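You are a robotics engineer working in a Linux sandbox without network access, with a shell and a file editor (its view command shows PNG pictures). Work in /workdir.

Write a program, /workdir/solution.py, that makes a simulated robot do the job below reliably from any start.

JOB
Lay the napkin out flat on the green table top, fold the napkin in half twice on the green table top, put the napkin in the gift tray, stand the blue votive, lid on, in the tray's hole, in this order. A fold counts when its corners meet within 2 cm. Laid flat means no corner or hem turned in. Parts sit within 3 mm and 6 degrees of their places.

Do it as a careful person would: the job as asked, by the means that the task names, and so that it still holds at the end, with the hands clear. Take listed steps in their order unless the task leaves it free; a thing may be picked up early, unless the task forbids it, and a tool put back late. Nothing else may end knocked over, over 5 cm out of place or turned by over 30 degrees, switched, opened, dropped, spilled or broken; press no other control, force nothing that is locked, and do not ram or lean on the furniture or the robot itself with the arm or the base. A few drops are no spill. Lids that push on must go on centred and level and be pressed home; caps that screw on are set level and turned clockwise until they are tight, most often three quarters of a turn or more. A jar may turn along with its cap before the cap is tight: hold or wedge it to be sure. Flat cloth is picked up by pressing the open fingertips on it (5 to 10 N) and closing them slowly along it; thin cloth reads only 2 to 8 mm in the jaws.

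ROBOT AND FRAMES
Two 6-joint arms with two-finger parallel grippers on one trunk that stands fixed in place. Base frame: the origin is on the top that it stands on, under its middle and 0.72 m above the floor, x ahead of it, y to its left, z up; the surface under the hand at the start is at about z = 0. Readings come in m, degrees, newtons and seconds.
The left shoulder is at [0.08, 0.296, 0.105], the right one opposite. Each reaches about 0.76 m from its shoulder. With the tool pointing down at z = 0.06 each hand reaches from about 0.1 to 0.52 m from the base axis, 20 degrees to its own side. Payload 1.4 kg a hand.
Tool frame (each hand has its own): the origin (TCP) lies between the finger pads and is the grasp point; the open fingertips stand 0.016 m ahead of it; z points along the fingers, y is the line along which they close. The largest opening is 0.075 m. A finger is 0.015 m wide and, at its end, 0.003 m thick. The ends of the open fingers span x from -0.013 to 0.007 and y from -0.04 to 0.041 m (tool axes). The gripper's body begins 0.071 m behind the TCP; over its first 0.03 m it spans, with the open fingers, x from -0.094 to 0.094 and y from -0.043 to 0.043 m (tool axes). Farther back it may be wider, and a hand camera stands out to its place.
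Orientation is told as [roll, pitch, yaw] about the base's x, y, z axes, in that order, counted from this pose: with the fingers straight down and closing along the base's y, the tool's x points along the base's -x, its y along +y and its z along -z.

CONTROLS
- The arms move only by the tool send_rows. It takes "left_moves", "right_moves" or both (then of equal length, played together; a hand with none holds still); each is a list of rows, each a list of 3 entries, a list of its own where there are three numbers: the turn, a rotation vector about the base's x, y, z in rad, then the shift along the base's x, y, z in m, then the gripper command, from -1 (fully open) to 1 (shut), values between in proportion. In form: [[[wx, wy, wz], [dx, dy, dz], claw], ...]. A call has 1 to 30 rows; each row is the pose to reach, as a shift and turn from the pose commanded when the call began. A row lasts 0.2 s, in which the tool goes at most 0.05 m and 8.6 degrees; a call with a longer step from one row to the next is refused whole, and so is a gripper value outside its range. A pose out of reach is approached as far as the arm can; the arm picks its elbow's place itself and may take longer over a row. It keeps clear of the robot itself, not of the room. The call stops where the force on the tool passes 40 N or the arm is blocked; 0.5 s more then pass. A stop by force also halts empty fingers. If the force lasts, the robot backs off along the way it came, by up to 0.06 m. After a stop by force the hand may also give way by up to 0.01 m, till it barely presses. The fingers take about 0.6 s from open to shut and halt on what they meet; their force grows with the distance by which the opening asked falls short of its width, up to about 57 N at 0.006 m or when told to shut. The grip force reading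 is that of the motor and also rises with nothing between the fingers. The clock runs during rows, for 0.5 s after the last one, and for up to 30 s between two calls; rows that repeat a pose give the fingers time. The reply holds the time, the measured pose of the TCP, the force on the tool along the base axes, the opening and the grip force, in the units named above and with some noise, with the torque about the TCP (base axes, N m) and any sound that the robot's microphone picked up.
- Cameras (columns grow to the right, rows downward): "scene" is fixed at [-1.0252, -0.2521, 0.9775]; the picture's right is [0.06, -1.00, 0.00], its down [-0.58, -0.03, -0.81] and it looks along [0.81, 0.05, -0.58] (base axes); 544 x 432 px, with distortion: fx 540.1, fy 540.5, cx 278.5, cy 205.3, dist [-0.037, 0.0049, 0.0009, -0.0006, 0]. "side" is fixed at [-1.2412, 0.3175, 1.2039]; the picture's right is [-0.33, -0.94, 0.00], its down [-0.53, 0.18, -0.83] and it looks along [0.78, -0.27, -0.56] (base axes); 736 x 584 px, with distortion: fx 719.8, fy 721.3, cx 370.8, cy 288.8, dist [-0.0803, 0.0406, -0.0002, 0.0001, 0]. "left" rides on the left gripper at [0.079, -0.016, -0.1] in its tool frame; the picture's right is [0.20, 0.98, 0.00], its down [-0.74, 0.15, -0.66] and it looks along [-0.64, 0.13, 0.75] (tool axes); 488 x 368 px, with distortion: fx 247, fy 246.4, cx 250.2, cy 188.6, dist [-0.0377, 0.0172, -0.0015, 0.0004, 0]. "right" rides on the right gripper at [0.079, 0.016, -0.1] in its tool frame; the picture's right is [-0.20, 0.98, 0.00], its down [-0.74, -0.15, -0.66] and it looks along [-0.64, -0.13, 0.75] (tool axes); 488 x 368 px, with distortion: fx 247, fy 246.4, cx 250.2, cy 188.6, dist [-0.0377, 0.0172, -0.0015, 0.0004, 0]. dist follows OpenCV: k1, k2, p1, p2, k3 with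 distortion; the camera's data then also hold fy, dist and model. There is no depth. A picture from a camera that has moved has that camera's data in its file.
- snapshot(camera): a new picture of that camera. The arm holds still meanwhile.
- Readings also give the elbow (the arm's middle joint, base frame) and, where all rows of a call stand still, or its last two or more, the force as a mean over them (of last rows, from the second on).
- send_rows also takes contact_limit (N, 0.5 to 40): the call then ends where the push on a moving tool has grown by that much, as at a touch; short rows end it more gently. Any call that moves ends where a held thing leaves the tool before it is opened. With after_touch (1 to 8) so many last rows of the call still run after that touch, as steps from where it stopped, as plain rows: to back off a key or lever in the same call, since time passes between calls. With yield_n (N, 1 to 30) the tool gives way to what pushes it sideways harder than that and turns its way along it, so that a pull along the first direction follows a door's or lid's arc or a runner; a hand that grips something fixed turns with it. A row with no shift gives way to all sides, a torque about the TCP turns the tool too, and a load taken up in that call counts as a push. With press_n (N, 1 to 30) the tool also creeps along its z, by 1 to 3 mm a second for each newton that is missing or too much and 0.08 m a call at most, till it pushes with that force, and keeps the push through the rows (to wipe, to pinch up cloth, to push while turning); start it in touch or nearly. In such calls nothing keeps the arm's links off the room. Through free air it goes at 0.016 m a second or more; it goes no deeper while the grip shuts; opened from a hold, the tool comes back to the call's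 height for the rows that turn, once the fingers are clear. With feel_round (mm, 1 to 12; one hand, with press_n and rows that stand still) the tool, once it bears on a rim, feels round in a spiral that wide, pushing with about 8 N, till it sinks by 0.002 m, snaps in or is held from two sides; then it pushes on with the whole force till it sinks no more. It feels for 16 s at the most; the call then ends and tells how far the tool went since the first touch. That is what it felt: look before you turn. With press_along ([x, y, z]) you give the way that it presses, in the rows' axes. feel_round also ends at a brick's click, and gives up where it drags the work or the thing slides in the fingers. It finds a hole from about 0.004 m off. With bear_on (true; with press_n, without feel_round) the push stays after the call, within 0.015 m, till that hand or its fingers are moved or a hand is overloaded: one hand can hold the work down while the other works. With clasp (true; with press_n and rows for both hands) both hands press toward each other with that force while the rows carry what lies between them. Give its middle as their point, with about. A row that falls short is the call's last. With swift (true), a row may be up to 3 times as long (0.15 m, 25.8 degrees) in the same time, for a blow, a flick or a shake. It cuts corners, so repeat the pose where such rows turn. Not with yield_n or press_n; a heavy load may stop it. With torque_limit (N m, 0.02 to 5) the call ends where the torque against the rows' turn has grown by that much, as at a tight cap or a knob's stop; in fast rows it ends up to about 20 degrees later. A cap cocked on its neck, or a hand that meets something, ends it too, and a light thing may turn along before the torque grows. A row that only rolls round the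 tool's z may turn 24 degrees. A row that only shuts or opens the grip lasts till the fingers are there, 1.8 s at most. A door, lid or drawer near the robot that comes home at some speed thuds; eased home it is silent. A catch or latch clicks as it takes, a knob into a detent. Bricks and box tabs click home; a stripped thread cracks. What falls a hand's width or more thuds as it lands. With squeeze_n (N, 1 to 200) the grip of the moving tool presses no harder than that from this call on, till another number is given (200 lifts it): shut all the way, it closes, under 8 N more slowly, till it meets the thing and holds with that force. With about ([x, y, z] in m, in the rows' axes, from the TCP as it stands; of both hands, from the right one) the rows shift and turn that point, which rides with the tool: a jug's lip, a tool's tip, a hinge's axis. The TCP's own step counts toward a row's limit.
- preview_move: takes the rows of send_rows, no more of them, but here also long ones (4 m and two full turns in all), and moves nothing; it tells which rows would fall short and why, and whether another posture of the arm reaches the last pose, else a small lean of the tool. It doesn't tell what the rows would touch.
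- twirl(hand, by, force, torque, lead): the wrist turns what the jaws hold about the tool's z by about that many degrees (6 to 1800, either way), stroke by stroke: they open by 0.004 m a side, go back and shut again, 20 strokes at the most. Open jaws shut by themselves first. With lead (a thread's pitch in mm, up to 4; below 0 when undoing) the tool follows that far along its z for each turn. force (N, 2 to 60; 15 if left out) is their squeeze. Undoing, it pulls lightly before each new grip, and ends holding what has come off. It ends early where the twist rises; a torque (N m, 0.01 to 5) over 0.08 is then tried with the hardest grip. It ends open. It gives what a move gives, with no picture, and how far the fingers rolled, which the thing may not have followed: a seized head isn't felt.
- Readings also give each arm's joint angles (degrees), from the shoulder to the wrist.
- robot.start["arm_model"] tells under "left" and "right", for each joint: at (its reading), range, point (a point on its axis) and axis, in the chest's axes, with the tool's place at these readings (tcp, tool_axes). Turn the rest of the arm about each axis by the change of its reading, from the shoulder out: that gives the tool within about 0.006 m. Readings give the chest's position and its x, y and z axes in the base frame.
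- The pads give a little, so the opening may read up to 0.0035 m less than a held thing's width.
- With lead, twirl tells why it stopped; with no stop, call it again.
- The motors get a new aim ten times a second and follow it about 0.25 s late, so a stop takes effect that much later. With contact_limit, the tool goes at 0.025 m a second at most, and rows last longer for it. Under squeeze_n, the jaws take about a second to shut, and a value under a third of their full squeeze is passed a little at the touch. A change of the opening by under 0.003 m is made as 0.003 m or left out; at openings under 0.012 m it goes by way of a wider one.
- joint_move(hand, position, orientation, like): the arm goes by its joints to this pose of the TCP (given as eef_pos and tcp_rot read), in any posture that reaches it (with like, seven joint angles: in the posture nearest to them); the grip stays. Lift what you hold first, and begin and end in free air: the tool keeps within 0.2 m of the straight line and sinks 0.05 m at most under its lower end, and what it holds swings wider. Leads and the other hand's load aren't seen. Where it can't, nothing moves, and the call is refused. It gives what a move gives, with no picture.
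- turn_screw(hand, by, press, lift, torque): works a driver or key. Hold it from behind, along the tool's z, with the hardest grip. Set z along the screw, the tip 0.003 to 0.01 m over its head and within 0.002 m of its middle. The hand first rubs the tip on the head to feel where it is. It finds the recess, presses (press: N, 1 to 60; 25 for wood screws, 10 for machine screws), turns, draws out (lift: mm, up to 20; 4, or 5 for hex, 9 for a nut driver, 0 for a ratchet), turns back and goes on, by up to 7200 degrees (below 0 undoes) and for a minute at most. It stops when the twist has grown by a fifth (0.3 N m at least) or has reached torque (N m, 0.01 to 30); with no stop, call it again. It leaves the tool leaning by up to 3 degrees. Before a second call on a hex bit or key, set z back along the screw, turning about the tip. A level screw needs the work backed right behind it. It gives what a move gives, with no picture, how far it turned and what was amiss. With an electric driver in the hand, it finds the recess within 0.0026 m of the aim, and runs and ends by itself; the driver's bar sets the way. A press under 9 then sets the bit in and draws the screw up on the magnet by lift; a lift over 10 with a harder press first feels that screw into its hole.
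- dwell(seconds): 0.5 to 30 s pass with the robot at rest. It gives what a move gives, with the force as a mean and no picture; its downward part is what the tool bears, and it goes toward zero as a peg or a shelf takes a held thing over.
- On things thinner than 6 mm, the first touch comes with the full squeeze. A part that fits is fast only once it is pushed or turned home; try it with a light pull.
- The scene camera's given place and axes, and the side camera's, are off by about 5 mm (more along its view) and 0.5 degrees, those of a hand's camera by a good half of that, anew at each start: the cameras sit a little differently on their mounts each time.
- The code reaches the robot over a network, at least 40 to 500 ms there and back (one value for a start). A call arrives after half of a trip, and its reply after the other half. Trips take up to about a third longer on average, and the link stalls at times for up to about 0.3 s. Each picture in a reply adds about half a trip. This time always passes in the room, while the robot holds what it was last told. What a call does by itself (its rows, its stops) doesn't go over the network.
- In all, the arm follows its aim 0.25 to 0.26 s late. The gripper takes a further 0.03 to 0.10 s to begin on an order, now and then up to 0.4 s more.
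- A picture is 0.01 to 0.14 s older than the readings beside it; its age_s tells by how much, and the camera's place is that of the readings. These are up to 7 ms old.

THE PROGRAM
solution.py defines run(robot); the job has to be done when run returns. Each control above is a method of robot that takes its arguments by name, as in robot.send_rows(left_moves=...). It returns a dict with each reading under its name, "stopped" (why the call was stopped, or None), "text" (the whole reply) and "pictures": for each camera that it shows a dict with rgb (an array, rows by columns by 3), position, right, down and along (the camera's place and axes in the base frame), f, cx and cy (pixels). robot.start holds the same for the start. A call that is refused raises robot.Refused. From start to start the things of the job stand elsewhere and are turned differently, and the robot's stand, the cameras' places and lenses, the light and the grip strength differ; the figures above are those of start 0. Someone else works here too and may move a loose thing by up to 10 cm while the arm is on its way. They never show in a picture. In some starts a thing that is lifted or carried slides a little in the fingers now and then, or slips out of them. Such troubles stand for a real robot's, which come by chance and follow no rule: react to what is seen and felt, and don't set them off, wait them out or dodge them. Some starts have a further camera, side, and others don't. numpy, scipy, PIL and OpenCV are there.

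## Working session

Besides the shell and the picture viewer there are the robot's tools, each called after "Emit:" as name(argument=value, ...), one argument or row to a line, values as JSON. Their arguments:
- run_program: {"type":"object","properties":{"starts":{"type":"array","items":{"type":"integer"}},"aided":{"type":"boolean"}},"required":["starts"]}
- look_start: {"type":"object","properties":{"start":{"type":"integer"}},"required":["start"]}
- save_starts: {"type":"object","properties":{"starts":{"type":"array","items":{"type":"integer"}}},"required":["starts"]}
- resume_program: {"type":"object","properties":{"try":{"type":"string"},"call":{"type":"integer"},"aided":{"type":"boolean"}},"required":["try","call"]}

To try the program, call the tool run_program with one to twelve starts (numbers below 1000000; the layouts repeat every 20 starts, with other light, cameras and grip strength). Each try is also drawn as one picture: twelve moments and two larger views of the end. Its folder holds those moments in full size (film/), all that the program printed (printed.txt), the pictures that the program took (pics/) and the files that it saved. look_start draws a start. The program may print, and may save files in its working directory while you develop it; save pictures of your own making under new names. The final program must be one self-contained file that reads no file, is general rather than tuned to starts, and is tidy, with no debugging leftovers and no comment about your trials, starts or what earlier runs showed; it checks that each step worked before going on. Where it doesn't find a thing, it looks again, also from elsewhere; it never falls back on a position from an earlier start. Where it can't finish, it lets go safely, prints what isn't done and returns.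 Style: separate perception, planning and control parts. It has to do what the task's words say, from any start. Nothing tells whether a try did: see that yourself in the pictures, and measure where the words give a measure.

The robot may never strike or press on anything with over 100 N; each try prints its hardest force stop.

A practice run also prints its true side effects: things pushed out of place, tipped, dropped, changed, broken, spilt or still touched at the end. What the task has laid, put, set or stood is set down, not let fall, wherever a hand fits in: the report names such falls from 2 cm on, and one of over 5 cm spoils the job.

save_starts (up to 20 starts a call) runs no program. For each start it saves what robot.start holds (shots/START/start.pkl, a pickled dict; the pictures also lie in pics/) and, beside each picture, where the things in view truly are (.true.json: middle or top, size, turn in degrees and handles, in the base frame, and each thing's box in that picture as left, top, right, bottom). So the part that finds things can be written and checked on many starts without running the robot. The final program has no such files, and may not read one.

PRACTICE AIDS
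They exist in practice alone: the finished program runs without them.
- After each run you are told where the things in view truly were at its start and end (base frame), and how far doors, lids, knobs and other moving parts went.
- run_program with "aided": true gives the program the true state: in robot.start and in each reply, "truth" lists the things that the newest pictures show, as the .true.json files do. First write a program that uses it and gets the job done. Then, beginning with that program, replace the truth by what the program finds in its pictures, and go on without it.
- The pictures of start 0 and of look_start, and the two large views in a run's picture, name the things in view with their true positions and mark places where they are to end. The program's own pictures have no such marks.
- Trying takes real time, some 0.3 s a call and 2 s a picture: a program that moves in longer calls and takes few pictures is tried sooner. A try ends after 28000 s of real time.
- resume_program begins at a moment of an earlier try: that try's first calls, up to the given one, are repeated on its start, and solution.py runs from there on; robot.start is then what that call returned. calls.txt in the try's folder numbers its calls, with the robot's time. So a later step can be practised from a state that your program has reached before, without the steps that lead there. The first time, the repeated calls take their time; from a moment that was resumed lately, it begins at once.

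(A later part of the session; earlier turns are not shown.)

```bash
cd /workdir && cat src/m_hands.py src/p_job.py lib/dev.py lib/exp.py lib/x.py
```

```text
class Hands:
    """What the hands do with cloth."""

    PINCH_PRESS, RELEASE_PRESS = 6, 3
    THINNEST = 0.0004

    def __init__(self, motion, eyes):
        self.motion, self.eyes = motion, eyes

    def park(self, hand):
        motion, arm = self.motion, self.motion.arms[hand]
        point = at_height(arm.chain.foot + [0.14, SIGN[hand] * 0.12], 0.16)
        if np.linalg.norm(motion.aim(hand)[0] - point) > 0.01:
            motion.travel({hand: arm.reach(point, arm.easy_axes(point, arm.facing(point))[None])[0][0]}, FULL_OPENING)

    def holds_cloth(self, hand):
        return self.THINNEST < self.motion.reading(hand, "opening") < 0.02

    def hover(self, hand, q, height=0.085):
        """Brings the open hand above where it is in posture q."""
        motion, arm = self.motion, self.motion.arms[hand]
        point, axes = arm.tip(q)
        above, miss = arm.follow(point + UP * height, axes, q, motion.balls(OTHER[hand]))
        return miss < 0.02 and not motion.travel(hand, above, FULL_OPENING, floor=height - 0.01)

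    def look_again(self, hand, hold):
        """The hold as the hand sees it from close by; None if the cloth is no longer there."""
        view = ClothView(self.eyes.picture(hand), hold.point, 0.08, self.eyes.open_table)
        near = [c for c in view.corners() if np.linalg.norm(c.point - hold.point) < 0.025] if hold.corner else []
        if near:
            corner = min(near, key=lambda c: np.linalg.norm(c.point - hold.point) - 0.02 * c.score)
            return Hold(corner.point, hold.inward, hold.line, hold.margin, corner)
        return None if view.at(view.table, [hold.point + 0.035 * heading(hold.inward)])[0] > 0.5 else hold

    def touch_down(self, places):
        self.motion.go({h: Move(at_height(p, -0.008)) for h, p in places.items()}, speed=0.025, contact_limit=4)

    def press(self, moves, force):
        """Plays the moves of fingers that stand on the table, keeping up their push."""
        self.motion.go({h: [Move(opening=self.motion.opening[h]), *m] for h, m in moves.items()},
                       least_rows=3, rest=1, press_n=force, press_along=[0, 0, -1])

    def pinch(self, hand, hold, q):
        """Pinches up the cloth; returns the hold as it was taken, or None."""
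        motion, axes = self.motion, self.motion.arms[hand].tip(q)[1]
        hold = self.look_again(hand, hold) if self.hover(hand, q) else None
        if hold is None:
            return None
        yaw = yaw_of(axes)
        start, end = hold.open_place(yaw), hold.shut_place(yaw)
        motion.go({hand: [Move(at_height(start, 0.045), axes, Hold.OPENING), Move(at_height(start, 0.009))]}, speed=0.12)
        self.touch_down({hand: start})
        z = motion.aim(hand)[0][2]
        self.press({hand: [Move(at_height((start + end) / 2, z), opening=Hold.OPENING / 2), Move(at_height(end, z), opening=0.0)]},
                   self.PINCH_PRESS)
        return hold if self.holds_cloth(hand) else None

    def unpinch(self, shifts):
        """Sets the shut fingers on the table and opens them there while the hands shift, which smooths the pinch out."""
        motion = self.motion
        self.touch_down({h: motion.aim(h)[0] for h in shifts})
        self.press({h: [Move(motion.aim(h)[0] + at_height(shift, 0.0) * share, opening=(Hold.OPENING + 0.004) * share)
                        for share in (0.5, 1.0)] for h, shift in shifts.items()}, self.RELEASE_PRESS)
        motion.go({h: Move(motion.aim(h)[0] + UP * 0.06) for h in shifts}, speed=0.12)

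    def put_down(self):
        """Lowers whatever the hands hold to the table and lets go."""
        motion = self.motion
        for hand in HANDS:
            if motion.opening[hand] < 0.02:
                point, axes = motion.aim(hand)
                low = np.array([np.clip(point[0], 0.13, 0.3), point[1], 0.01])
                if self.holds_cloth(hand):
                    motion.go({hand: Move(low, motion.arms[hand].easy_axes(low, yaw_of(axes)))})
                motion.go({hand: Move(opening=Hold.OPENING)}, least_rows=3)
                motion.go({hand: Move(motion.aim(hand)[0] + UP * 0.05)})

    def easy_move(self, hand, point, yaw):
        """A move to the point with a yaw as near to that one as the wrist allows."""
        arm, point = self.motion.arms[hand], np.array(point, float)
        facing = arm.facing(point)
        return Move(point, arm.easy_axes(point, facing + np.clip(wrap(yaw - facing), -1.8, 1.8)))

    def streak(self, hand, hold, q):
        """Hangs the cloth from one pinch and draws it out along the table."""
        self.park(OTHER[hand])
        if self.pinch(hand, hold, q):
            motion, sign = self.motion, SIGN[hand]
            point, axes = motion.aim(hand)
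            yaw = yaw_of(axes) - sign * np.pi / 2 - hold.inward
            way = [(-0.12, 0.46), (-0.08, 0.39), (0.1, 0.2), (0.27, 0.04), (0.32, 0.007)]
            moves = [self.easy_move(hand, [0.22, sign * y, z], yaw) for y, z in way]
            lift = self.easy_move(hand, at_height(point, 0.12), yaw_of(axes))
            if not (motion.go({hand: [lift, moves[0]]}, speed=0.22, rest=1) or motion.go({hand: moves[1:]}, speed=0.22)):
                self.unpinch({hand: np.zeros(2)})
                return True
        self.put_down()
        return False

    def pinch_both(self, carry):
        """Pinches at both holds, first with the hand that is out."""
        first = min(HANDS, key=lambda h: abs(self.motion.aim(h)[0][1]))
        self.park(OTHER[first])
        return all(self.pinch(h, carry.holds[h], carry.take[h]) for h in (first, OTHER[first]))

    def spread(self, spread):
        """Hangs the cloth from two pinches, draws it taut and lays it down."""
        if self.pinch_both(spread.carry) and self._hang_and_lay(spread):
            self.unpinch({h: -1.15 * goal.gather(yaw_of(spread.carry.lay[h])) for h, goal in spread.carry.goals.items()})
            return True
        self.put_down()
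        return False

    def _hang_and_lay(self, spread):
        motion, carry = self.motion, spread.carry
        points, yaws = ({h: part(motion.aim(h)) for h in HANDS} for part in (lambda a: a[0], lambda a: yaw_of(a[1])))
        ends = {h: carry.goals[h].shut_place(yaw_of(carry.lay[h])) for h in HANDS}
        turns = {h: carry.goals[h].inward - carry.holds[h].inward for h in HANDS}
        line, middle = (points["left"] - points["right"])[:2], (points["left"] + points["right"])[:2] / 2
        widest = ends["left"][1] - ends["right"][1] - 0.004
        gap = widest - (spread.widest - spread.width)
        hang = np.array([0.375 if spread.edge == NEAR_EDGE else 0.068, 0.0])
        height = 0.32 if spread.widest == SIDE else 0.36

        def both(centre, z, gap, done=1.0):
            across = gap / 2 * heading(np.pi / 2 + (1 - done) * wrap(bearing(line) - np.pi / 2))
            return {h: self.easy_move(h, at_height(centre + SIGN[h] * across, z), yaws[h] + done * turns[h]) for h in HANDS}

        def through(*stages, **options):
            return motion.go({h: [stage[h] for stage in stages] for h in HANDS}, **options)

        first_gap, over = min(np.linalg.norm(line), gap), np.array([0.21, 0.0])
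        if through({h: Move(points[h] + UP * 0.04) for h in HANDS}, both((2 * middle + over) / 3, 0.15, first_gap, 0.35),
                   both((middle + 2 * over) / 3, 0.25, (first_gap + gap) / 2, 0.7), both(over, height, gap), speed=0.2):
            return False
        if gap < widest - 0.002:
            through(both(over, height, widest), contact_limit=6)
            gap = min(motion.tip("left")[0][1] - motion.tip("right")[0][1] - 0.008, widest)
        ends = {h: np.array([ends[h][0], SIGN[h] * gap / 2]) for h in HANDS}
        start = both(hang, height, gap)
        return not (through(start, speed=0.15, rest=3) or through(
            {h: Move(at_height(start[h].point, 0.3)) for h in HANDS},
            {h: Move(at_height(0.95 * ends[h] + 0.05 * start[h].point[:2], 0.022), carry.lay[h]) for h in HANDS},
            {h: Move(at_height(ends[h], 0.008)) for h in HANDS}, speed=0.2))
class Job:
    """The steps of the job, each checked by looking."""

    def __init__(self, motion, eyes):
        self.motion, self.eyes = motion, eyes
        self.hands = Hands(motion, eyes)

    def survey(self, targets, least_views=1):
        """Looks at the napkin until its whole outline has been seen."""
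        napkin = ClothMap([0.2, 0.0], 0.4, self.eyes.open_table)
        hand = min(HANDS, key=lambda h: abs(self.motion.aim(h)[0][1] - targets[:, 1].mean()))
        for count in range(1, 5):
            self.hands.park(OTHER[hand])
            napkin.add(self.eyes.look(hand, targets))
            rim = napkin.unseen_rim()
            if napkin.area < 0.004:
                targets = disc_points([0.2, SIGN[hand] * 0.15], 0.25)
            elif len(rim) >= 60:
                targets = np.vstack([napkin.points[::len(napkin.points) // 8], rim[::len(rim) // 24]])
            elif count >= least_views:
                break
            if count < least_views or napkin.area < 0.004 or targets[:, 1].mean() * SIGN[hand] < -0.12:
                hand = OTHER[hand]
        return napkin

    @staticmethod
    def lies_flat(napkin):
        box, filled = napkin.rectangle()
        sides = np.linalg.norm(box - np.roll(box, 1, 0), axis=1)
        corners = [c.point for c in napkin.corners() if c.score > 0.35]
        return (filled > 0.93 and np.all(np.abs(sides - SIDE) < 0.014) and len(corners) >= 4
                and cdist(box, corners).min(1).max() < 0.016)

    def flatten(self):
        scene = ClothView(self.eyes.scene, [0.2, 0.0], 0.4, self.eyes.open_table, z=0.02)
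        napkin = self.survey(disc_points(scene.points[scene.cloth].mean(0), 0.15), least_views=2)
        tried = []
        for _ in range(self.ROUNDS):
            if self.lies_flat(napkin):
                return napkin
            spread = best_spread(napkin, self.motion.arms, 0.25)
            if spread:
                self.hands.spread(spread)
                targets = disc_points([0.21, 0.0], 0.19)
            else:
                hand, hold, q = best_streak(napkin, self.motion.arms, tried)
                tried = [] if self.hands.streak(hand, hold, q) else tried + [hold.point]
                targets = np.vstack([disc_points([0.22, SIGN[hand] * y], 0.1) for y in (0.0, 0.2)])
            napkin = self.survey(targets)
        return napkin
    ROUNDS = 4
import pickle, glob, numpy as np, builtins, time, copy
for f in sorted(glob.glob('/workdir/src/[a-y]_*.py')): exec(compile(open(f).read(),f,'exec'))
np.set_printoptions(precision=3,suppress=True,linewidth=170)
S0=pickle.load(open('/workdir/shots/0/start.pkl','rb'));MODEL=S0['arm_model']
R=np.radians
def log(*a,**k):
    with open('log.txt','a') as f: builtins.print(*a,file=f,**k)
def slim(r): return {k:v for k,v in r.items() if k not in('pictures','text','arm_model','truth')}
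class DevEyes(Eyes):
    """saves every prepared view"""
    def __init__(s,m,start): s.shots=[];s.tag='start';s.truth=start.get('truth');super().__init__(m,start)
    def picture(s,c):
        r=s.motion.robot.snapshot(camera=c);s.truth=r.get('truth');return s._prepare(c,r['pictures'][c])
    def _prepare(s,c,p):
        v=super()._prepare(c,p)
        rec=dict(cam=c,tag=s.tag,pic=p,truth=s.truth,state=slim(s.motion.reply),place=v.place,axes=v.axes,free=np.packbits(v.free),tint=v.colours.tint)
        with open('shots.pkl','ab') as f: pickle.dump(rec,f)
        v.index=len(s.shots);s.shots.append(1);return v
    def nap(s):
        for t in s.truth or []:
            if t['name']=='napkin':return t
def load_shots(run):
    out=[]
    with open(f'/workdir/runs/{run}/shots.pkl','rb') as f:
        while True:
            try: out.append(pickle.load(f))
            except EOFError: break
    return out[0] if isinstance(out[0],list) else out
def view_of(s):
    v=View(s['pic'])
    if 'place' in s:
        v.place,v.axes=s['place'],s['axes'];v.free=np.unpackbits(s['free'])[:v.free.size].reshape(v.free.shape)>0
    v.colours=Colours(v,s.get('tint'));return v
def truth_of(s,name='napkin'):
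    for t in s['truth'] or []:
        if t['name']==name and 'centre' in t:return t
def say(m,h,tag=''):
    L=m.reply;log(tag,h,L['clock'],'aim',m.aim(h)[0],'tip',m.tip(h)[0],'F',L[h+'_force'],'open',L[h+'_opening'],L[h+'_gripper_force'],(L['stopped'] or '')[:70])
"""development wrappers: logging of every step"""
from dev import *
import dev
L,Rr=HANDS
class Spy:
    def __init__(s,rb): s.rb=rb;s.start=rb.start;s.Refused=rb.Refused
    def __getattr__(s,k):
        f=getattr(s.rb,k)
        def g(**o):
            r=f(**o)
            st=r.get('stopped');short=[l for l in r.get('text','').split('\n') if 'short' in l or 'keep' in l or 'sound' in l.lower()]
            if (st and 'contact_limit' not in o) or short: log('   !',k,r.get('clock'),(st or '')[:160],[x[:200] for x in short])
            return r
        return g
def wrapm(obj,name,after,before=None):
    f=getattr(obj,name)
    def g(*a,**k):
        if before:before(*a,**k)
        r=f(*a,**k);after(r,*a,**k);return r
    setattr(obj,name,g)
def setup(robot,resume=None):
    st=robot.start;m=Motion(Spy(robot),MODEL)
    if st['clock']>0:
        K=pickle.load(open(f'/workdir/runs/{resume}/calib.pkl','rb'))
        for h in HANDS:
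            o=m.reply[h+'_opening'];m.opening[h]=0 if o<.012 else o
        e=DevEyes.__new__(DevEyes);e.motion=m;e.shots=[];e.tag='';e.truth=st.get('truth');e.tints,room,e.calibration=K
        e.cameras=e.calibration.cameras;e.room=Room(room.table_back,[a.chain.foot for a in m.arms.values()])
        for h,a in e.calibration.arms.items():m.arms[h].offset,m.arms[h].base,m.arms[h].room=a.offset,a.base,e.room
        e.calibration.arms=m.arms
    else: e=DevEyes(m,st)
    J=Job(m,e);H=J.hands;n=[0];clock=lambda:m.reply['clock']
    def pre(*a,**k): e.tag=f's{n[0]}';n[0]+=1
    def sv(M,*a,**k):
        pickle.dump((e.tints,e.room,e.calibration),open('calib.pkl','wb'));T=e.nap();cs=M.corners();out=[]
        for c in cs:
            t=None
            if T:
                P=np.array(T['own_corners']);G=c.eye+(P-c.eye)*((c.eye[2]-.001)/(c.eye[2]-P[:,2:]));d=np.linalg.norm(G[:,:2]-c.point,axis=1)
                if d.min()<.012:t=int(d.argmin())
            if c.score>.2 or t is not None:out.append(f"{c.score:.2f}{'W' if c.hem else 'O'}{c.hemmed_side}:{t}")
        box,fill=M.rectangle() if M.area>.004 else (np.zeros((4,2)),0)
        log('SURVEY',e.tag,clock(),'views',len(M.views),'area %.2f fill %.2f'%(M.area/.09,fill),np.linalg.norm(box[1:3]-box[:2],axis=1),T and T['lies_open'],*out);e.tag='close'
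    wrapm(J,'survey',sv,pre)
    wrapm(H,'look_again',lambda r,h,hold:log('   close',h,r and (1000*(r.point-hold.point)).round(1),r and r.corner and round(r.corner.score,2)))
    wrapm(H,'touch_down',lambda r,P:log('   touch',{h:(1000*m.tip(h)[0][2]).round(1).item() for h in P}))
    def pl(r,h,hold,q):
        ax=m.arms[h].tip(q)[1];log('  pinch',h,clock(),hold.point,'lean %.0f rel %.0f'%(np.degrees(np.arcsin(ax[2,0])),np.degrees(wrap(yaw_of(ax)+np.pi/2-hold.inward,np.pi))),'tip',m.tip(h)[0],m.reply[h+'_opening'],'OK' if r else 'FAIL')
    wrapm(H,'pinch',pl)
    wrapm(H,'spread',lambda r,s:log(' spread done',r,clock()),lambda s:log('SPREAD promise %.2f width %.3f-%.3f edge %.2f cost %.2f'%(s.promise,s.width,s.widest,s.edge,s.carry.cost)))
    wrapm(H,'streak',lambda r,*a:log(' streak done',r,clock()),lambda h,hold,q:log('STREAK',h,round(hold.corner.score,2)))
    def gl(r,goals,*a,**k):
        if r and 'contact_limit' not in k:log('   go:',r[:60],{h:m.aim(h)[0] for h in goals})
        if k.get('contact_limit')==6:log('   stretch',bool(r),m.tip(L)[0]-m.tip(Rr)[0],m.reply['left_force'],m.reply['right_force'])
    wrapm(m,'go',gl);wrapm(m,'travel',lambda r,h,*a,**k:r and log('   travel:',h,r[:60]))
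    return J
"""helpers for single experiments"""
from exp import *
def nap(e,cam='scene'):
    e.picture(cam);T=e.nap();P=np.array(T['own_corners']);log('TRUTH',e.tag,e.motion.reply['clock'],T['lies_open'],(1000*P).round().astype(int).tolist());return P
def drag(J,strokes,force=3,yaws=None):
    m,H=J.motion,J.hands
    for h,(a,b) in strokes.items():
        p=at_height(a,.05);arm=m.arms[h];ax=arm.easy_axes(p,arm.facing(p) if yaws is None else yaws[h])
        q,_=arm.follow(p+UP*.04,ax,arm.reach(p,ax[None])[0][0],m.balls(OTHER[h]));m.travel({h:q},0.0,floor=.06)
    m.go({h:Move(at_height(a,.014)) for h,(a,b) in strokes.items()},speed=.12)
    H.touch_down({h:a for h,(a,b) in strokes.items()})
    H.press({h:[Move(at_height(b,m.aim(h)[0][2]))] for h,(a,b) in strokes.items()},force)
    for h in strokes:say(m,h,'dragged')
    m.go({h:Move(m.aim(h)[0]+UP*.06) for h in strokes},speed=.12)
def view(J,tag,h,c,r):
    J.eyes.tag=tag;J.eyes.look({h:disc_points(c,r)});T=J.eyes.nap();P=np.array(T['own_corners']);log('TRUTH',tag,J.motion.reply['clock'],T['lies_open'],(1000*P).round().astype(int).tolist());return P
def grip_at(J,h,hold,yaw):
    g=Grips(J.motion.arms[h],hold,np.array([yaw]),None);return g.q[0]
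def corner_hold(P,i,margin=.01):
    inw=unit(unit(P[(i+1)%4]-P[i])+unit(P[(i-1)%4]-P[i]));return Hold(P[i],bearing(inw),0,margin)
def shot(J,tag,*hs):
    J.eyes.tag=tag
    for h in hs:J.eyes.picture(h)
    T=J.eyes.nap();P=np.array(T['own_corners']);log('TRUTH',tag,J.motion.reply['clock'],T['lies_open'],(1000*P).round().astype(int).tolist());J.eyes.tag='close';return P
def post(J,h,p,ax):
    q,ok=J.motion.arms[h].reach(at_height(p,.004),ax[None]);assert ok[0],(h,p);return q[0]
def iron(J,h,corner,inw,yaw,depth=.05,force=3):
    m,H=J.motion,J.hands;a=corner+depth*heading(inw);ax=tool_axes(yaw);q=post(J,h,a,ax)
    above,_=m.arms[h].follow(at_height(a,.08),ax,q,m.balls(OTHER[h]));m.travel({h:above},0.0,floor=.07)
    m.go({h:Move(at_height(a,.012),ax)},speed=.12);H.touch_down({h:a});z=m.aim(h)[0][2]
    H.press({h:[Move(at_height(a-s*.0375*heading(inw),z),opening=.075*s) for s in(.33,.66,1)]},force);say(m,h,'ironed')
    m.go({h:Move(m.aim(h)[0]+UP*.08)},speed=.15)
def mid_pinch(J,pts,axs,opening=.036,force=6):
    m,H=J.motion,J.hands
    for h in pts:
        q=post(J,h,pts[h],axs[h]);above,miss=m.arms[h].follow(at_height(pts[h],.08),axs[h],q,m.balls(OTHER[h]));m.travel({h:above},opening,floor=.07)
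    m.go({h:Move(at_height(pts[h],.014),axs[h]) for h in pts},speed=.12)
    for h in pts:H.touch_down({h:pts[h]})
    H.press({h:[Move(opening=opening/2),Move(opening=0)] for h in pts},force)
    for h in pts:say(m,h,'pinched')

def both_views(J,tag,c=(.215,0),r=.16):
    J.eyes.tag=tag;J.eyes.look({h:np.array([[c[0]+a*r,c[1]+SIGN[h]*b*r,0] for a,b in[(-1,0),(-1,.5),(-1,1),(-.5,1),(0,1),(.5,1),(1,1),(1,.5),(1,0),(0,.3)]]) for h in HANDS})
    T=J.eyes.nap();P=np.array(T['own_corners']);log('TRUTH',tag,J.motion.reply['clock'],T['lies_open'],(1000*P).round().astype(int).tolist(),(1000*np.linalg.norm(P-np.roll(P,1,0),axis=1)).round());J.eyes.tag='close';return P
def press(J,moves,force,settle=5,**o):
    m=J.motion;paths,_=m.plan(moves,least_rows=3)
    return m.play({h:[(m.aimed_joints(h),m.opening[h])]*settle+p for h,p in paths.items()},rest=1,press_n=force,press_along=[0,0,-1],**o)
def pinch2(J,starts,ends,axs,opening=.036,force=6,**o):
    m=J.motion;qs={}
    for h in starts:
        qs[h],_=m.arms[h].follow(at_height(starts[h],.07),axs[h],post(J,h,starts[h],axs[h]),None)
    m.travel(qs,opening,floor=.06)
    m.go({h:[Move(tip_over(starts[h],.02,axs[h]),axs[h]),Move(tip_over(starts[h],.006,axs[h]))] for h in starts},speed=.12,least_rows=2)
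    for h in starts:say(m,h,'down')
    press(J,{h:[Move(m.aim(h)[0]+at_height(ends[h]-starts[h],0)*s,opening=opening*(1-s)) for s in(.5,1)] for h in starts},force,**o)
    for h in starts:say(m,h,'pinched')
def lean_axes(yaw,apart,toward):
    """lean `apart` about the closing axis, then lean toward"""
    return turn([toward[1],-toward[0],0.])@turn(yaw*UP)@TOOL_DOWN@turn([0,apart,0])
def fold1(J,P,bias=.003):
    m=J.motion
    a,b=(P[1]+P[2])/2,(P[0]+P[3])/2;d=unit(a-b);line=bearing(d);near=heading(line+np.pi/2)
    pts={L:a-.018*d+bias*near,Rr:b+.018*d+bias*near};yaws={L:line-np.pi,Rr:line};AP=-.2
    pinch2(J,pts,pts,{h:lean_axes(yaws[h],AP,(0,0)) for h in HANDS})
    t={h:m.tip(h)[0] for h in HANDS};c0=(t[L]+t[Rr])[:2]/2;half=np.linalg.norm(t[L]-t[Rr])/2+.003
    def at(c,z,sw=0,lean=0):
        return {h:Move(at_height(c+SIGN[h]*half*heading(line+sw),z),lean_axes(yaws[h]+sw,AP,heading(line+sw-np.pi/2)*lean)) for h in HANDS}
    def thru(*st,**o):return m.go({h:[s[h] for s in st] for h in HANDS},**o)
    sw=R(90)-line;X=lambda x:np.array([x,0.])
    thru(at(c0,.1),at(X(.25),.165,sw,.3),at(X(.335),.16,sw,.6),speed=.15,rest=2);shot(J,'top',L)
    thru(at(X(.30),.125,sw,.6),at(X(.175),.025,sw,.3),at(X(.15),.012,sw,0),speed=.15)
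    return half
def fold2(J,c,yaw=0,bias=.007,op=.06):
    m=J.motion;c=np.array(c)+[0,bias]
    pinch2(J,{Rr:c},{Rr:c},{Rr:tool_axes(yaw)},opening=op)
def tighten(J,hs):
    m=J.motion
    for _ in range(3):
        weak=[h for h in hs if m.reading(h,'gripper_force')<35]
        if not weak:break
        m.play({h:[(m.aimed_joints(h),o) for o in(.00375,0,0)] for h in weak})
        for h in weak:say(m,h,'tightened')
def box_of(J,v,c):
    M=ClothMap(c,.25,J.eyes.open_table);M.add(v);b,f=M.rectangle();log('box',(1000*b).round().tolist(),round(f,2),(1000*np.linalg.norm(b-np.roll(b,1,0),axis=1)).round());return b
import os
def variant(name):
    n=0
    while True:
        try: os.makedirs(f'/workdir/data/var/{name}/{n}');log('VARIANT',n);return n
        except FileExistsError: n+=1
def spread_of(P): return round(1000*cdist(P[:,:2],P[:,:2]).max())
def pair_at(c,line,half,z,apart,tilt=0,yawoff=None):
    """hands on a line through c; left at the + end. tilt: fingers point to the right of the line"""
    out={}
    for h in HANDS:
        g=lambda v:v[h] if isinstance(v,dict) else v
        yaw=line-(np.pi if h==L else 0)+(g(yawoff) if yawoff else 0)
        out[h]=Move(at_height(np.asarray(c)+SIGN[h]*half*heading(line),z),lean_axes(yaw,-g(apart),heading(line-np.pi/2)*g(tilt)))
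    return out
def thru(m,*st,**o):
    r=m.go({h:[s[h] for s in st] for h in HANDS},**o)
    if r:log('thru',r)
def report(m,tag,want=None):
    log(tag,'room %.3f'%m.arms[L].room_beside(m.aimed_joints(L),m.balls(Rr)),*[f"{h[0]} {m.aim(h)[0]} z{m.aim(h)[1][:,2]} q{np.degrees(m.aimed_joints(h)).round().astype(int)} dev{np.degrees(np.linalg.norm(turn_vector(want[h].axes@m.aim(h)[1].T))).round() if want else ''}" for h in HANDS])
def at_pt(m,h,p,yaw,extra=(0,0)):
    """easy axes plus an extra lean"""
    p=np.array(p,float);ax=m.arms[h].easy_axes(p,yaw);return Move(p,turn([extra[1],-extra[0],0.])@ax)
def unpinch(J,shifts,opening=.05,force=3):
    m=J.motion
    press(J,{h:[Move(m.aim(h)[0]+at_height(d,0)*opening/2*s,opening=opening*s) for s in(.4,.7,1)] for h,d in shifts.items()},force)
    m.go({h:Move(m.aim(h)[0]+UP*.05) for h in shifts},speed=.15)
def tight2(J,h,fake=False):
    m=J.motion
    for k in range(3):
        if fake or m.reading(h,'opening')<.004:return True
        o=m.reading(h,'opening')+.003+.003*k
        m.go({h:[Move(m.aim(h)[0]+UP*.001,opening=o),Move(opening=0)]},least_rows=2);say(m,h,'tightened')
    return m.reading(h,'opening')<.004
```

```bash
cd /workdir && cat src/k_partplan.py src/n_parts.py; cat solution.py
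```

```text
def cheapest_posture(arm, tips, axes, costs, rise, neighbour=None):
    """Of these fingertip places and tool axes, the cheapest that the arm reaches with room to spare, also `rise`
    higher: its cost and joint angles. The cost is infinite if there is none."""
    outward = at_height(heading(arm.facing(tips.mean(0))), 0.0)
    (q, reached), (above, reached_above) = arm.reach(tips, axes), arm.reach(tips + UP * rise + 0.006 * outward, axes)
    room = np.minimum(arm.clearance(q, neighbour), arm.clearance(above, neighbour))
    costs = costs + 0.3 * (q[:, 5] / np.radians(100)) ** 4 + 20 * np.maximum(0.02 - room, 0)
    costs = np.where(reached & reached_above & (room > 0), costs, np.inf)
    return float(costs.min()), q[np.argmin(costs)]


def grip_tips(shape, pose, axes):
    """Where the fingertips go to hold the lid by its fin, or the votive by its sides."""
    height, depth = (FIN_MIDDLE, 0.003) if shape is LID else (0.04, 0.007)
    return pose.place + UP * height + axes[..., 2] * (depth - 0.6 * FINGER_WIDTH * np.abs(axes[..., 2, :1]))


def part_grip(arm, shape, pose, fin_yaw=None):
    """The cost and the joint angles of the best grip on the lid or the votive."""
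    yaws = YAWS if fin_yaw is None else YAWS + fin_yaw
    yaw, lean = (x.ravel() for x in np.meshgrid(yaws, np.radians([0, 10, -10, 20, -20, 30, -30, 40, -40])))
    axes = turn(yaw[:, None] * UP) @ TOOL_DOWN @ turn(lean[:, None] * [0.0, 1.0, 0.0])
    askew = 0.0 if fin_yaw is None else np.abs(wrap(yaw - fin_yaw, np.pi))
    costs = (lean / np.radians(25)) ** 2 + np.where(askew < np.radians(50), (askew / np.radians(20)) ** 2, np.inf)
    return cheapest_posture(arm, grip_tips(shape, pose, axes), axes, costs, 0.035)


def upright_axes(held, yaw):
    """Tool axes of about that yaw with which a thing stands upright that is `held` in the tool's frame."""
    axes = turn(np.asarray(yaw)[..., None] * UP) @ TOOL_DOWN
    own_up = axes @ held.axes[:, 2]
    return turn(np.cross(own_up, UP) * np.arccos(np.clip(own_up[..., 2:], -1, 1))
                / (np.linalg.norm(own_up[..., :2], axis=-1, keepdims=True) + 1e-9)) @ axes


def part_placing(arm, held, place, roll):
    """The cost and the joint angles with which a held thing stands upright at `place`, the wrist's roll near `roll`."""
    axes = upright_axes(held, YAWS)
    costs = 0.1 * np.abs(wrap(YAWS - arm.facing(place) - roll))
    return cheapest_posture(arm, place - axes @ held.place, axes, costs, 0.04)
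class Parts:
    """What the hands do with the lid, the votive and the tray."""

    SQUEEZE, TOUCH, PRESS_HOME = 30, 5, 10
    MOVED = 0.012        # a thing that is farther than this from where it was seen has been moved

    def __init__(self, motion, eyes):
        self.motion, self.eyes = motion, eyes

    def see(self, camera):
        return PartView(self.eyes.picture(camera), self.eyes.open_table)

    def nearest_hand(self, point):
        return min(HANDS, key=lambda h: np.linalg.norm(point[:2] - self.motion.arms[h].chain.foot))

    def search(self, find, radius, last=None):
        """Looks for a thing with a hand: where it was last, where the scene camera sees it, then all over the table.
        Returns its pose and the view, or raises Unfinished."""
        def places():
            if last is not None:
                yield last.place, radius + 0.06
            seen = find(self.see("scene"))
            if seen:
                yield seen.place, radius + 0.03
            x0, x1, y0, y1 = self.eyes.calibration.extent
            for hand, y in itertools.product(HANDS[::-1], (0.3, 0.45, -0.15)):
                foot = self.motion.arms[hand].chain.foot
                if y0 + 0.05 < foot[1] + SIGN[hand] * y < y1:
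                    yield np.array([0.7 * x0 + 0.3 * x1, foot[1] + SIGN[hand] * y]), 0.24

        for place, reach in places():
            hand = self.nearest_hand(place)
            view = PartView(self.eyes.look({hand: disc_points(place, reach)}, lowest=0.12)[0], self.eyes.open_table)
            pose = find(view)
            if pose:
                return pose, view
        raise Unfinished("a thing was not found")

    def shift(self, hand, by, axes=None, **options):
        return self.motion.go({hand: Move(self.motion.aim(hand)[0] + by, axes)}, **options)

    def holds(self, hand, shape):
        width = FIN_THICKNESS if shape is LID else 2 * VOTIVE_RADIUS
        return -0.004 < self.motion.reading(hand, "opening") - width < 0.003

    def let_go(self, hand, opening, rise):
        self.motion.go({hand: Move(opening=opening)}, least_rows=3, rest=1)
        self.shift(hand, UP * rise, speed=0.12, rest=1)

    def take(self, hand, shape, pose, q):
        """Grips the lid or the votive in posture q, looking on the way down.
        Returns its pose in the tool's frame, or None if it has not been taken."""
        motion, arm = self.motion, self.motion.arms[hand]
        tip, axes = arm.tip(q)
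        opening, rise = (0.04, 0.03) if shape is LID else (FULL_OPENING, 0.052)
        above = arm.follow(tip + UP * max(rise, 0.075), axes, q, motion.balls(OTHER[hand]))[0]
        if motion.travel({hand: above}, FULL_OPENING, floor=0.088) or motion.go({hand: Move(tip + UP * rise, axes)}, rest=1):
            return None
        for _ in range(3):
            view = self.see(hand)
            pose = view.round_thing_near(shape, pose)
            miss = None if pose is None else grip_tips(shape, pose, axes) - view.view.tool.place
            if miss is None or np.linalg.norm(miss[:2]) > 2 * self.MOVED:
                break
            if np.linalg.norm(miss) < 0.0035:
                motion.go({hand: Move(opening=0.0)}, least_rows=3, rest=1, squeeze_n=self.SQUEEZE)
                if not self.holds(hand, shape):
                    break
                held = pose.within(view.view.tool)
                return Pose(held.place * [1, 0, 1], held.axes)
            aim = motion.aim(hand)[0]
            if motion.go({hand: [Move(aim + miss * [1, 1, 0], opening=opening), Move(aim + miss)]},
                         speed=0.05, least_rows=2, rest=1, contact_limit=self.TOUCH + 2):
                break
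        self.let_go(hand, FULL_OPENING, max(0.095 - motion.aim(hand)[0][2], 0.02))
        return None

    def carry(self, hand, shape, held, place, clear):
        """Brings the held thing above `place`, its underside at the height `clear`. Returns whether it got there."""
        motion, arm = self.motion, self.motion.arms[hand]
        tip, axes = motion.aim(hand)
        cost, q = part_placing(arm, held, place, wrap(yaw_of(axes) - arm.facing(tip)))
        if not np.isfinite(cost):
            return False
        end, end_axes = arm.tip(q)
        lift = Move(tip + UP * max(clear - (tip + axes @ held.place)[2], 0.0))
        over = Move(end + UP * (clear - place[2]), end_axes)
        if motion.plan({hand: [lift, over]})[1] < 0.004:
            stopped = motion.go({hand: [lift, over]}, speed=0.14, rest=1)
        else:
            above = arm.follow(over.point, end_axes, q, motion.balls(OTHER[hand]))[0]
            stopped = motion.travel({hand: above}, floor=over.point[2] - 0.005)
        return not stopped and self.holds(hand, shape)

    def lower(self, hand, shape, held, target, heights):
        """Lowers the held thing through these heights over its place, which `target` finds in each new picture.
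        Returns its pose in the tool's frame and the place, once it is upright and centred at the last height."""
        motion, place = self.motion, None
        for height in heights + heights[-1:] * 3:
            view = self.see(hand)
            tool = view.view.tool
            thing = view.held(shape, held.carried_by(tool), tool.axes[:, 1])
            if thing is None or not self.holds(hand, shape):
                return held, None
            held = thing.within(tool)
            view.hide(shape, thing)
            place = target(view)
            if place is None:
                return held, None
            miss = place + UP * height - thing.place
            if height == heights[-1] and np.linalg.norm(miss * [1, 1, 0.3]) < 0.0018 and thing.tilt < np.radians(3.5):
                break
            axes = upright_axes(held, yaw_of(motion.aim(hand)[1]))
            by = place + UP * height - axes @ held.place - tool.place
            paths, short = motion.plan({hand: [Move(motion.aim(hand)[0] + by * [1, 1, 0], axes), Move(motion.aim(hand)[0] + by)]}, 0.08)
            askew = turn_vector(motion.arms[hand].tip(paths[hand][-1][0])[1] @ axes.T)
            if np.linalg.norm(miss[:2]) > 2 * self.MOVED or short > 0.003 or np.linalg.norm(askew) > 0.04 or motion.play(paths, rest=1):
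                return held, None
        return held, place

    def seat(self, hand, held, place, force):
        """Sets the held thing down on the place right under it, feeling for the way in, and presses it home."""
        motion = self.motion

        def height():
            return held.carried_by(Pose(*motion.tip(hand))).place[2] - place[2]
        self.shift(hand, -UP * (height() + 0.006), speed=0.025, contact_limit=self.TOUCH)
        feel = dict(feel_round=4) if height() > 0.001 else {}
        motion.play({hand: [(motion.aimed_joints(hand), 0.0)] * 6}, press_n=force, press_along=[0, 0, -1], **feel)
        return height() < 0.001
import sys; sys.path.insert(0,'/workdir/lib')
from x import *
def run(robot):
    J=setup(robot,'013_start4');m,e,H=J.motion,J.eyes,J.hands;P=Parts(m,e);K={}
    def tr(r,c):
        for t in e.truth or []:
            if 'centre' in t:K[t['name'][-3:]]=t
    def st(tag,r=None):
        log(tag,m.reply['clock'],r,'tip',m.tip(Rr)[0],'open',m.reply['right_opening'],*[f"{k} {K[k]['centre']} {K[k]['tilt']}" for k in('lid','dle') if k in K])
    wrapm(e,'picture',tr);wrapm(P,'see',lambda r,c:st('   see '+e.tag))
    def mh(r,goals,*a,**k):
        if 'contact_limit' in k:log('   guarded',bool(r),m.tip(Rr)[0])
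    wrapm(m,'go',mh)
    e.tag='cal';e.look({h:disc_points([.2,0],.2) for h in HANDS})
    def setdown(h,held):
        if m.opening[h]<.02:
            if m.reading(h,'opening')>.003:P.shift(h,-UP*(held.carried_by(Pose(*m.tip(h))).place[2]+.004),contact_limit=4)
            P.let_go(h,.075,.07)
    lid=vot=None
    for k in range(4):
        e.tag='findv';vot,v=P.search(lambda v:v.round_thing(VOTIVE),.03,vot);st('votive',vot.place)
        e.tag='findl';lid,v=P.search(lambda v:v.round_thing(LID),.03,lid);fin=v.fin_yaw(lid);st('lid',(lid.place,round(np.degrees(fin))))
        h=P.nearest_hand(lid.place);cost,q=part_grip(m.arms[h],LID,lid,fin);log('grip',cost,np.degrees(q).round())
        e.tag='takel';held=P.take(h,LID,lid,q);st('took',held and held.place)
        if not held:continue
        def target(view):
            nonlocal vot
            p=view.round_thing_near(VOTIVE,vot) or view.round_thing(VOTIVE)
            if p:vot=p;log('      target',p.place,round(p.fit,2));return p.place+UP*LID_SEAT
        place=None
        for j in range(3):
            r=P.carry(h,LID,held,vot.place+UP*LID_SEAT,.088);st('carried',r)
            if not P.holds(h,LID):break
            e.tag='lowl';held,place=P.lower(h,LID,held,target,[.025,.025]);st('lowered',(held.place,place))
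            if place is not None:break
        if place is None:setdown(h,held);continue
        ok=P.seat(h,held,place,10);e.tag='seatl';P.see(h);st('seated',(ok,held.carried_by(Pose(*m.tip(h))).place-place))
        P.let_go(h,.075,.045);e.tag='checkl';v=P.see(h);s=v.round_thing_near(SHUT_VOTIVE,vot);st('check',s and (s.place,s.fit))
        break
    tray=None
    for k in range(4):
        e.tag='findt';tray,v=P.search(lambda v:v.tray(),.15,tray);st('tray',tray.place)
        e.tag='finds';vot,v=P.search(lambda v:v.round_thing(SHUT_VOTIVE),.03,vot);st('votive',vot.place)
        h=P.nearest_hand(vot.place);cost,q=part_grip(m.arms[h],SHUT_VOTIVE,vot);log('grip',cost,np.degrees(q).round())
        e.tag='takes';held=P.take(h,SHUT_VOTIVE,vot,q);st('took',held and held.place)
        if not held:continue
        def target(view):
            nonlocal tray
            t=view.tray(tray)
            if t:
                tray=t;p=view.hole(t);log('      target',t.at(HOLE_MIDDLE),round(t.fit,2),p and (p.place,round(p.fit,2)))
                return (p.place if p else t.at(HOLE_MIDDLE))+UP*(TRAY_FLOOR-HOLE_MIDDLE[2])
        place=None
        for j in range(3):
            r=P.carry(h,SHUT_VOTIVE,held,tray.at(HOLE_MIDDLE*[1,1,0]+UP*TRAY_FLOOR),.058);st('carried',r)
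            if not P.holds(h,SHUT_VOTIVE):break
            e.tag='lows';held,place=P.lower(h,SHUT_VOTIVE,held,target,[.04,.04]);st('lowered',(held.place,place))
            if place is not None:break
        if place is None:setdown(h,held);continue
        ok=P.seat(h,held,place,6);e.tag='seats';P.see(h);st('seated',(ok,held.carried_by(Pose(*m.tip(h))).place-place))
        P.let_go(h,.075,.075);e.tag='checks';v=P.see(h);s=v.round_thing_near(SHUT_VOTIVE,Pose(place));st('check',s and (s.place-place,s.fit))
        break
```

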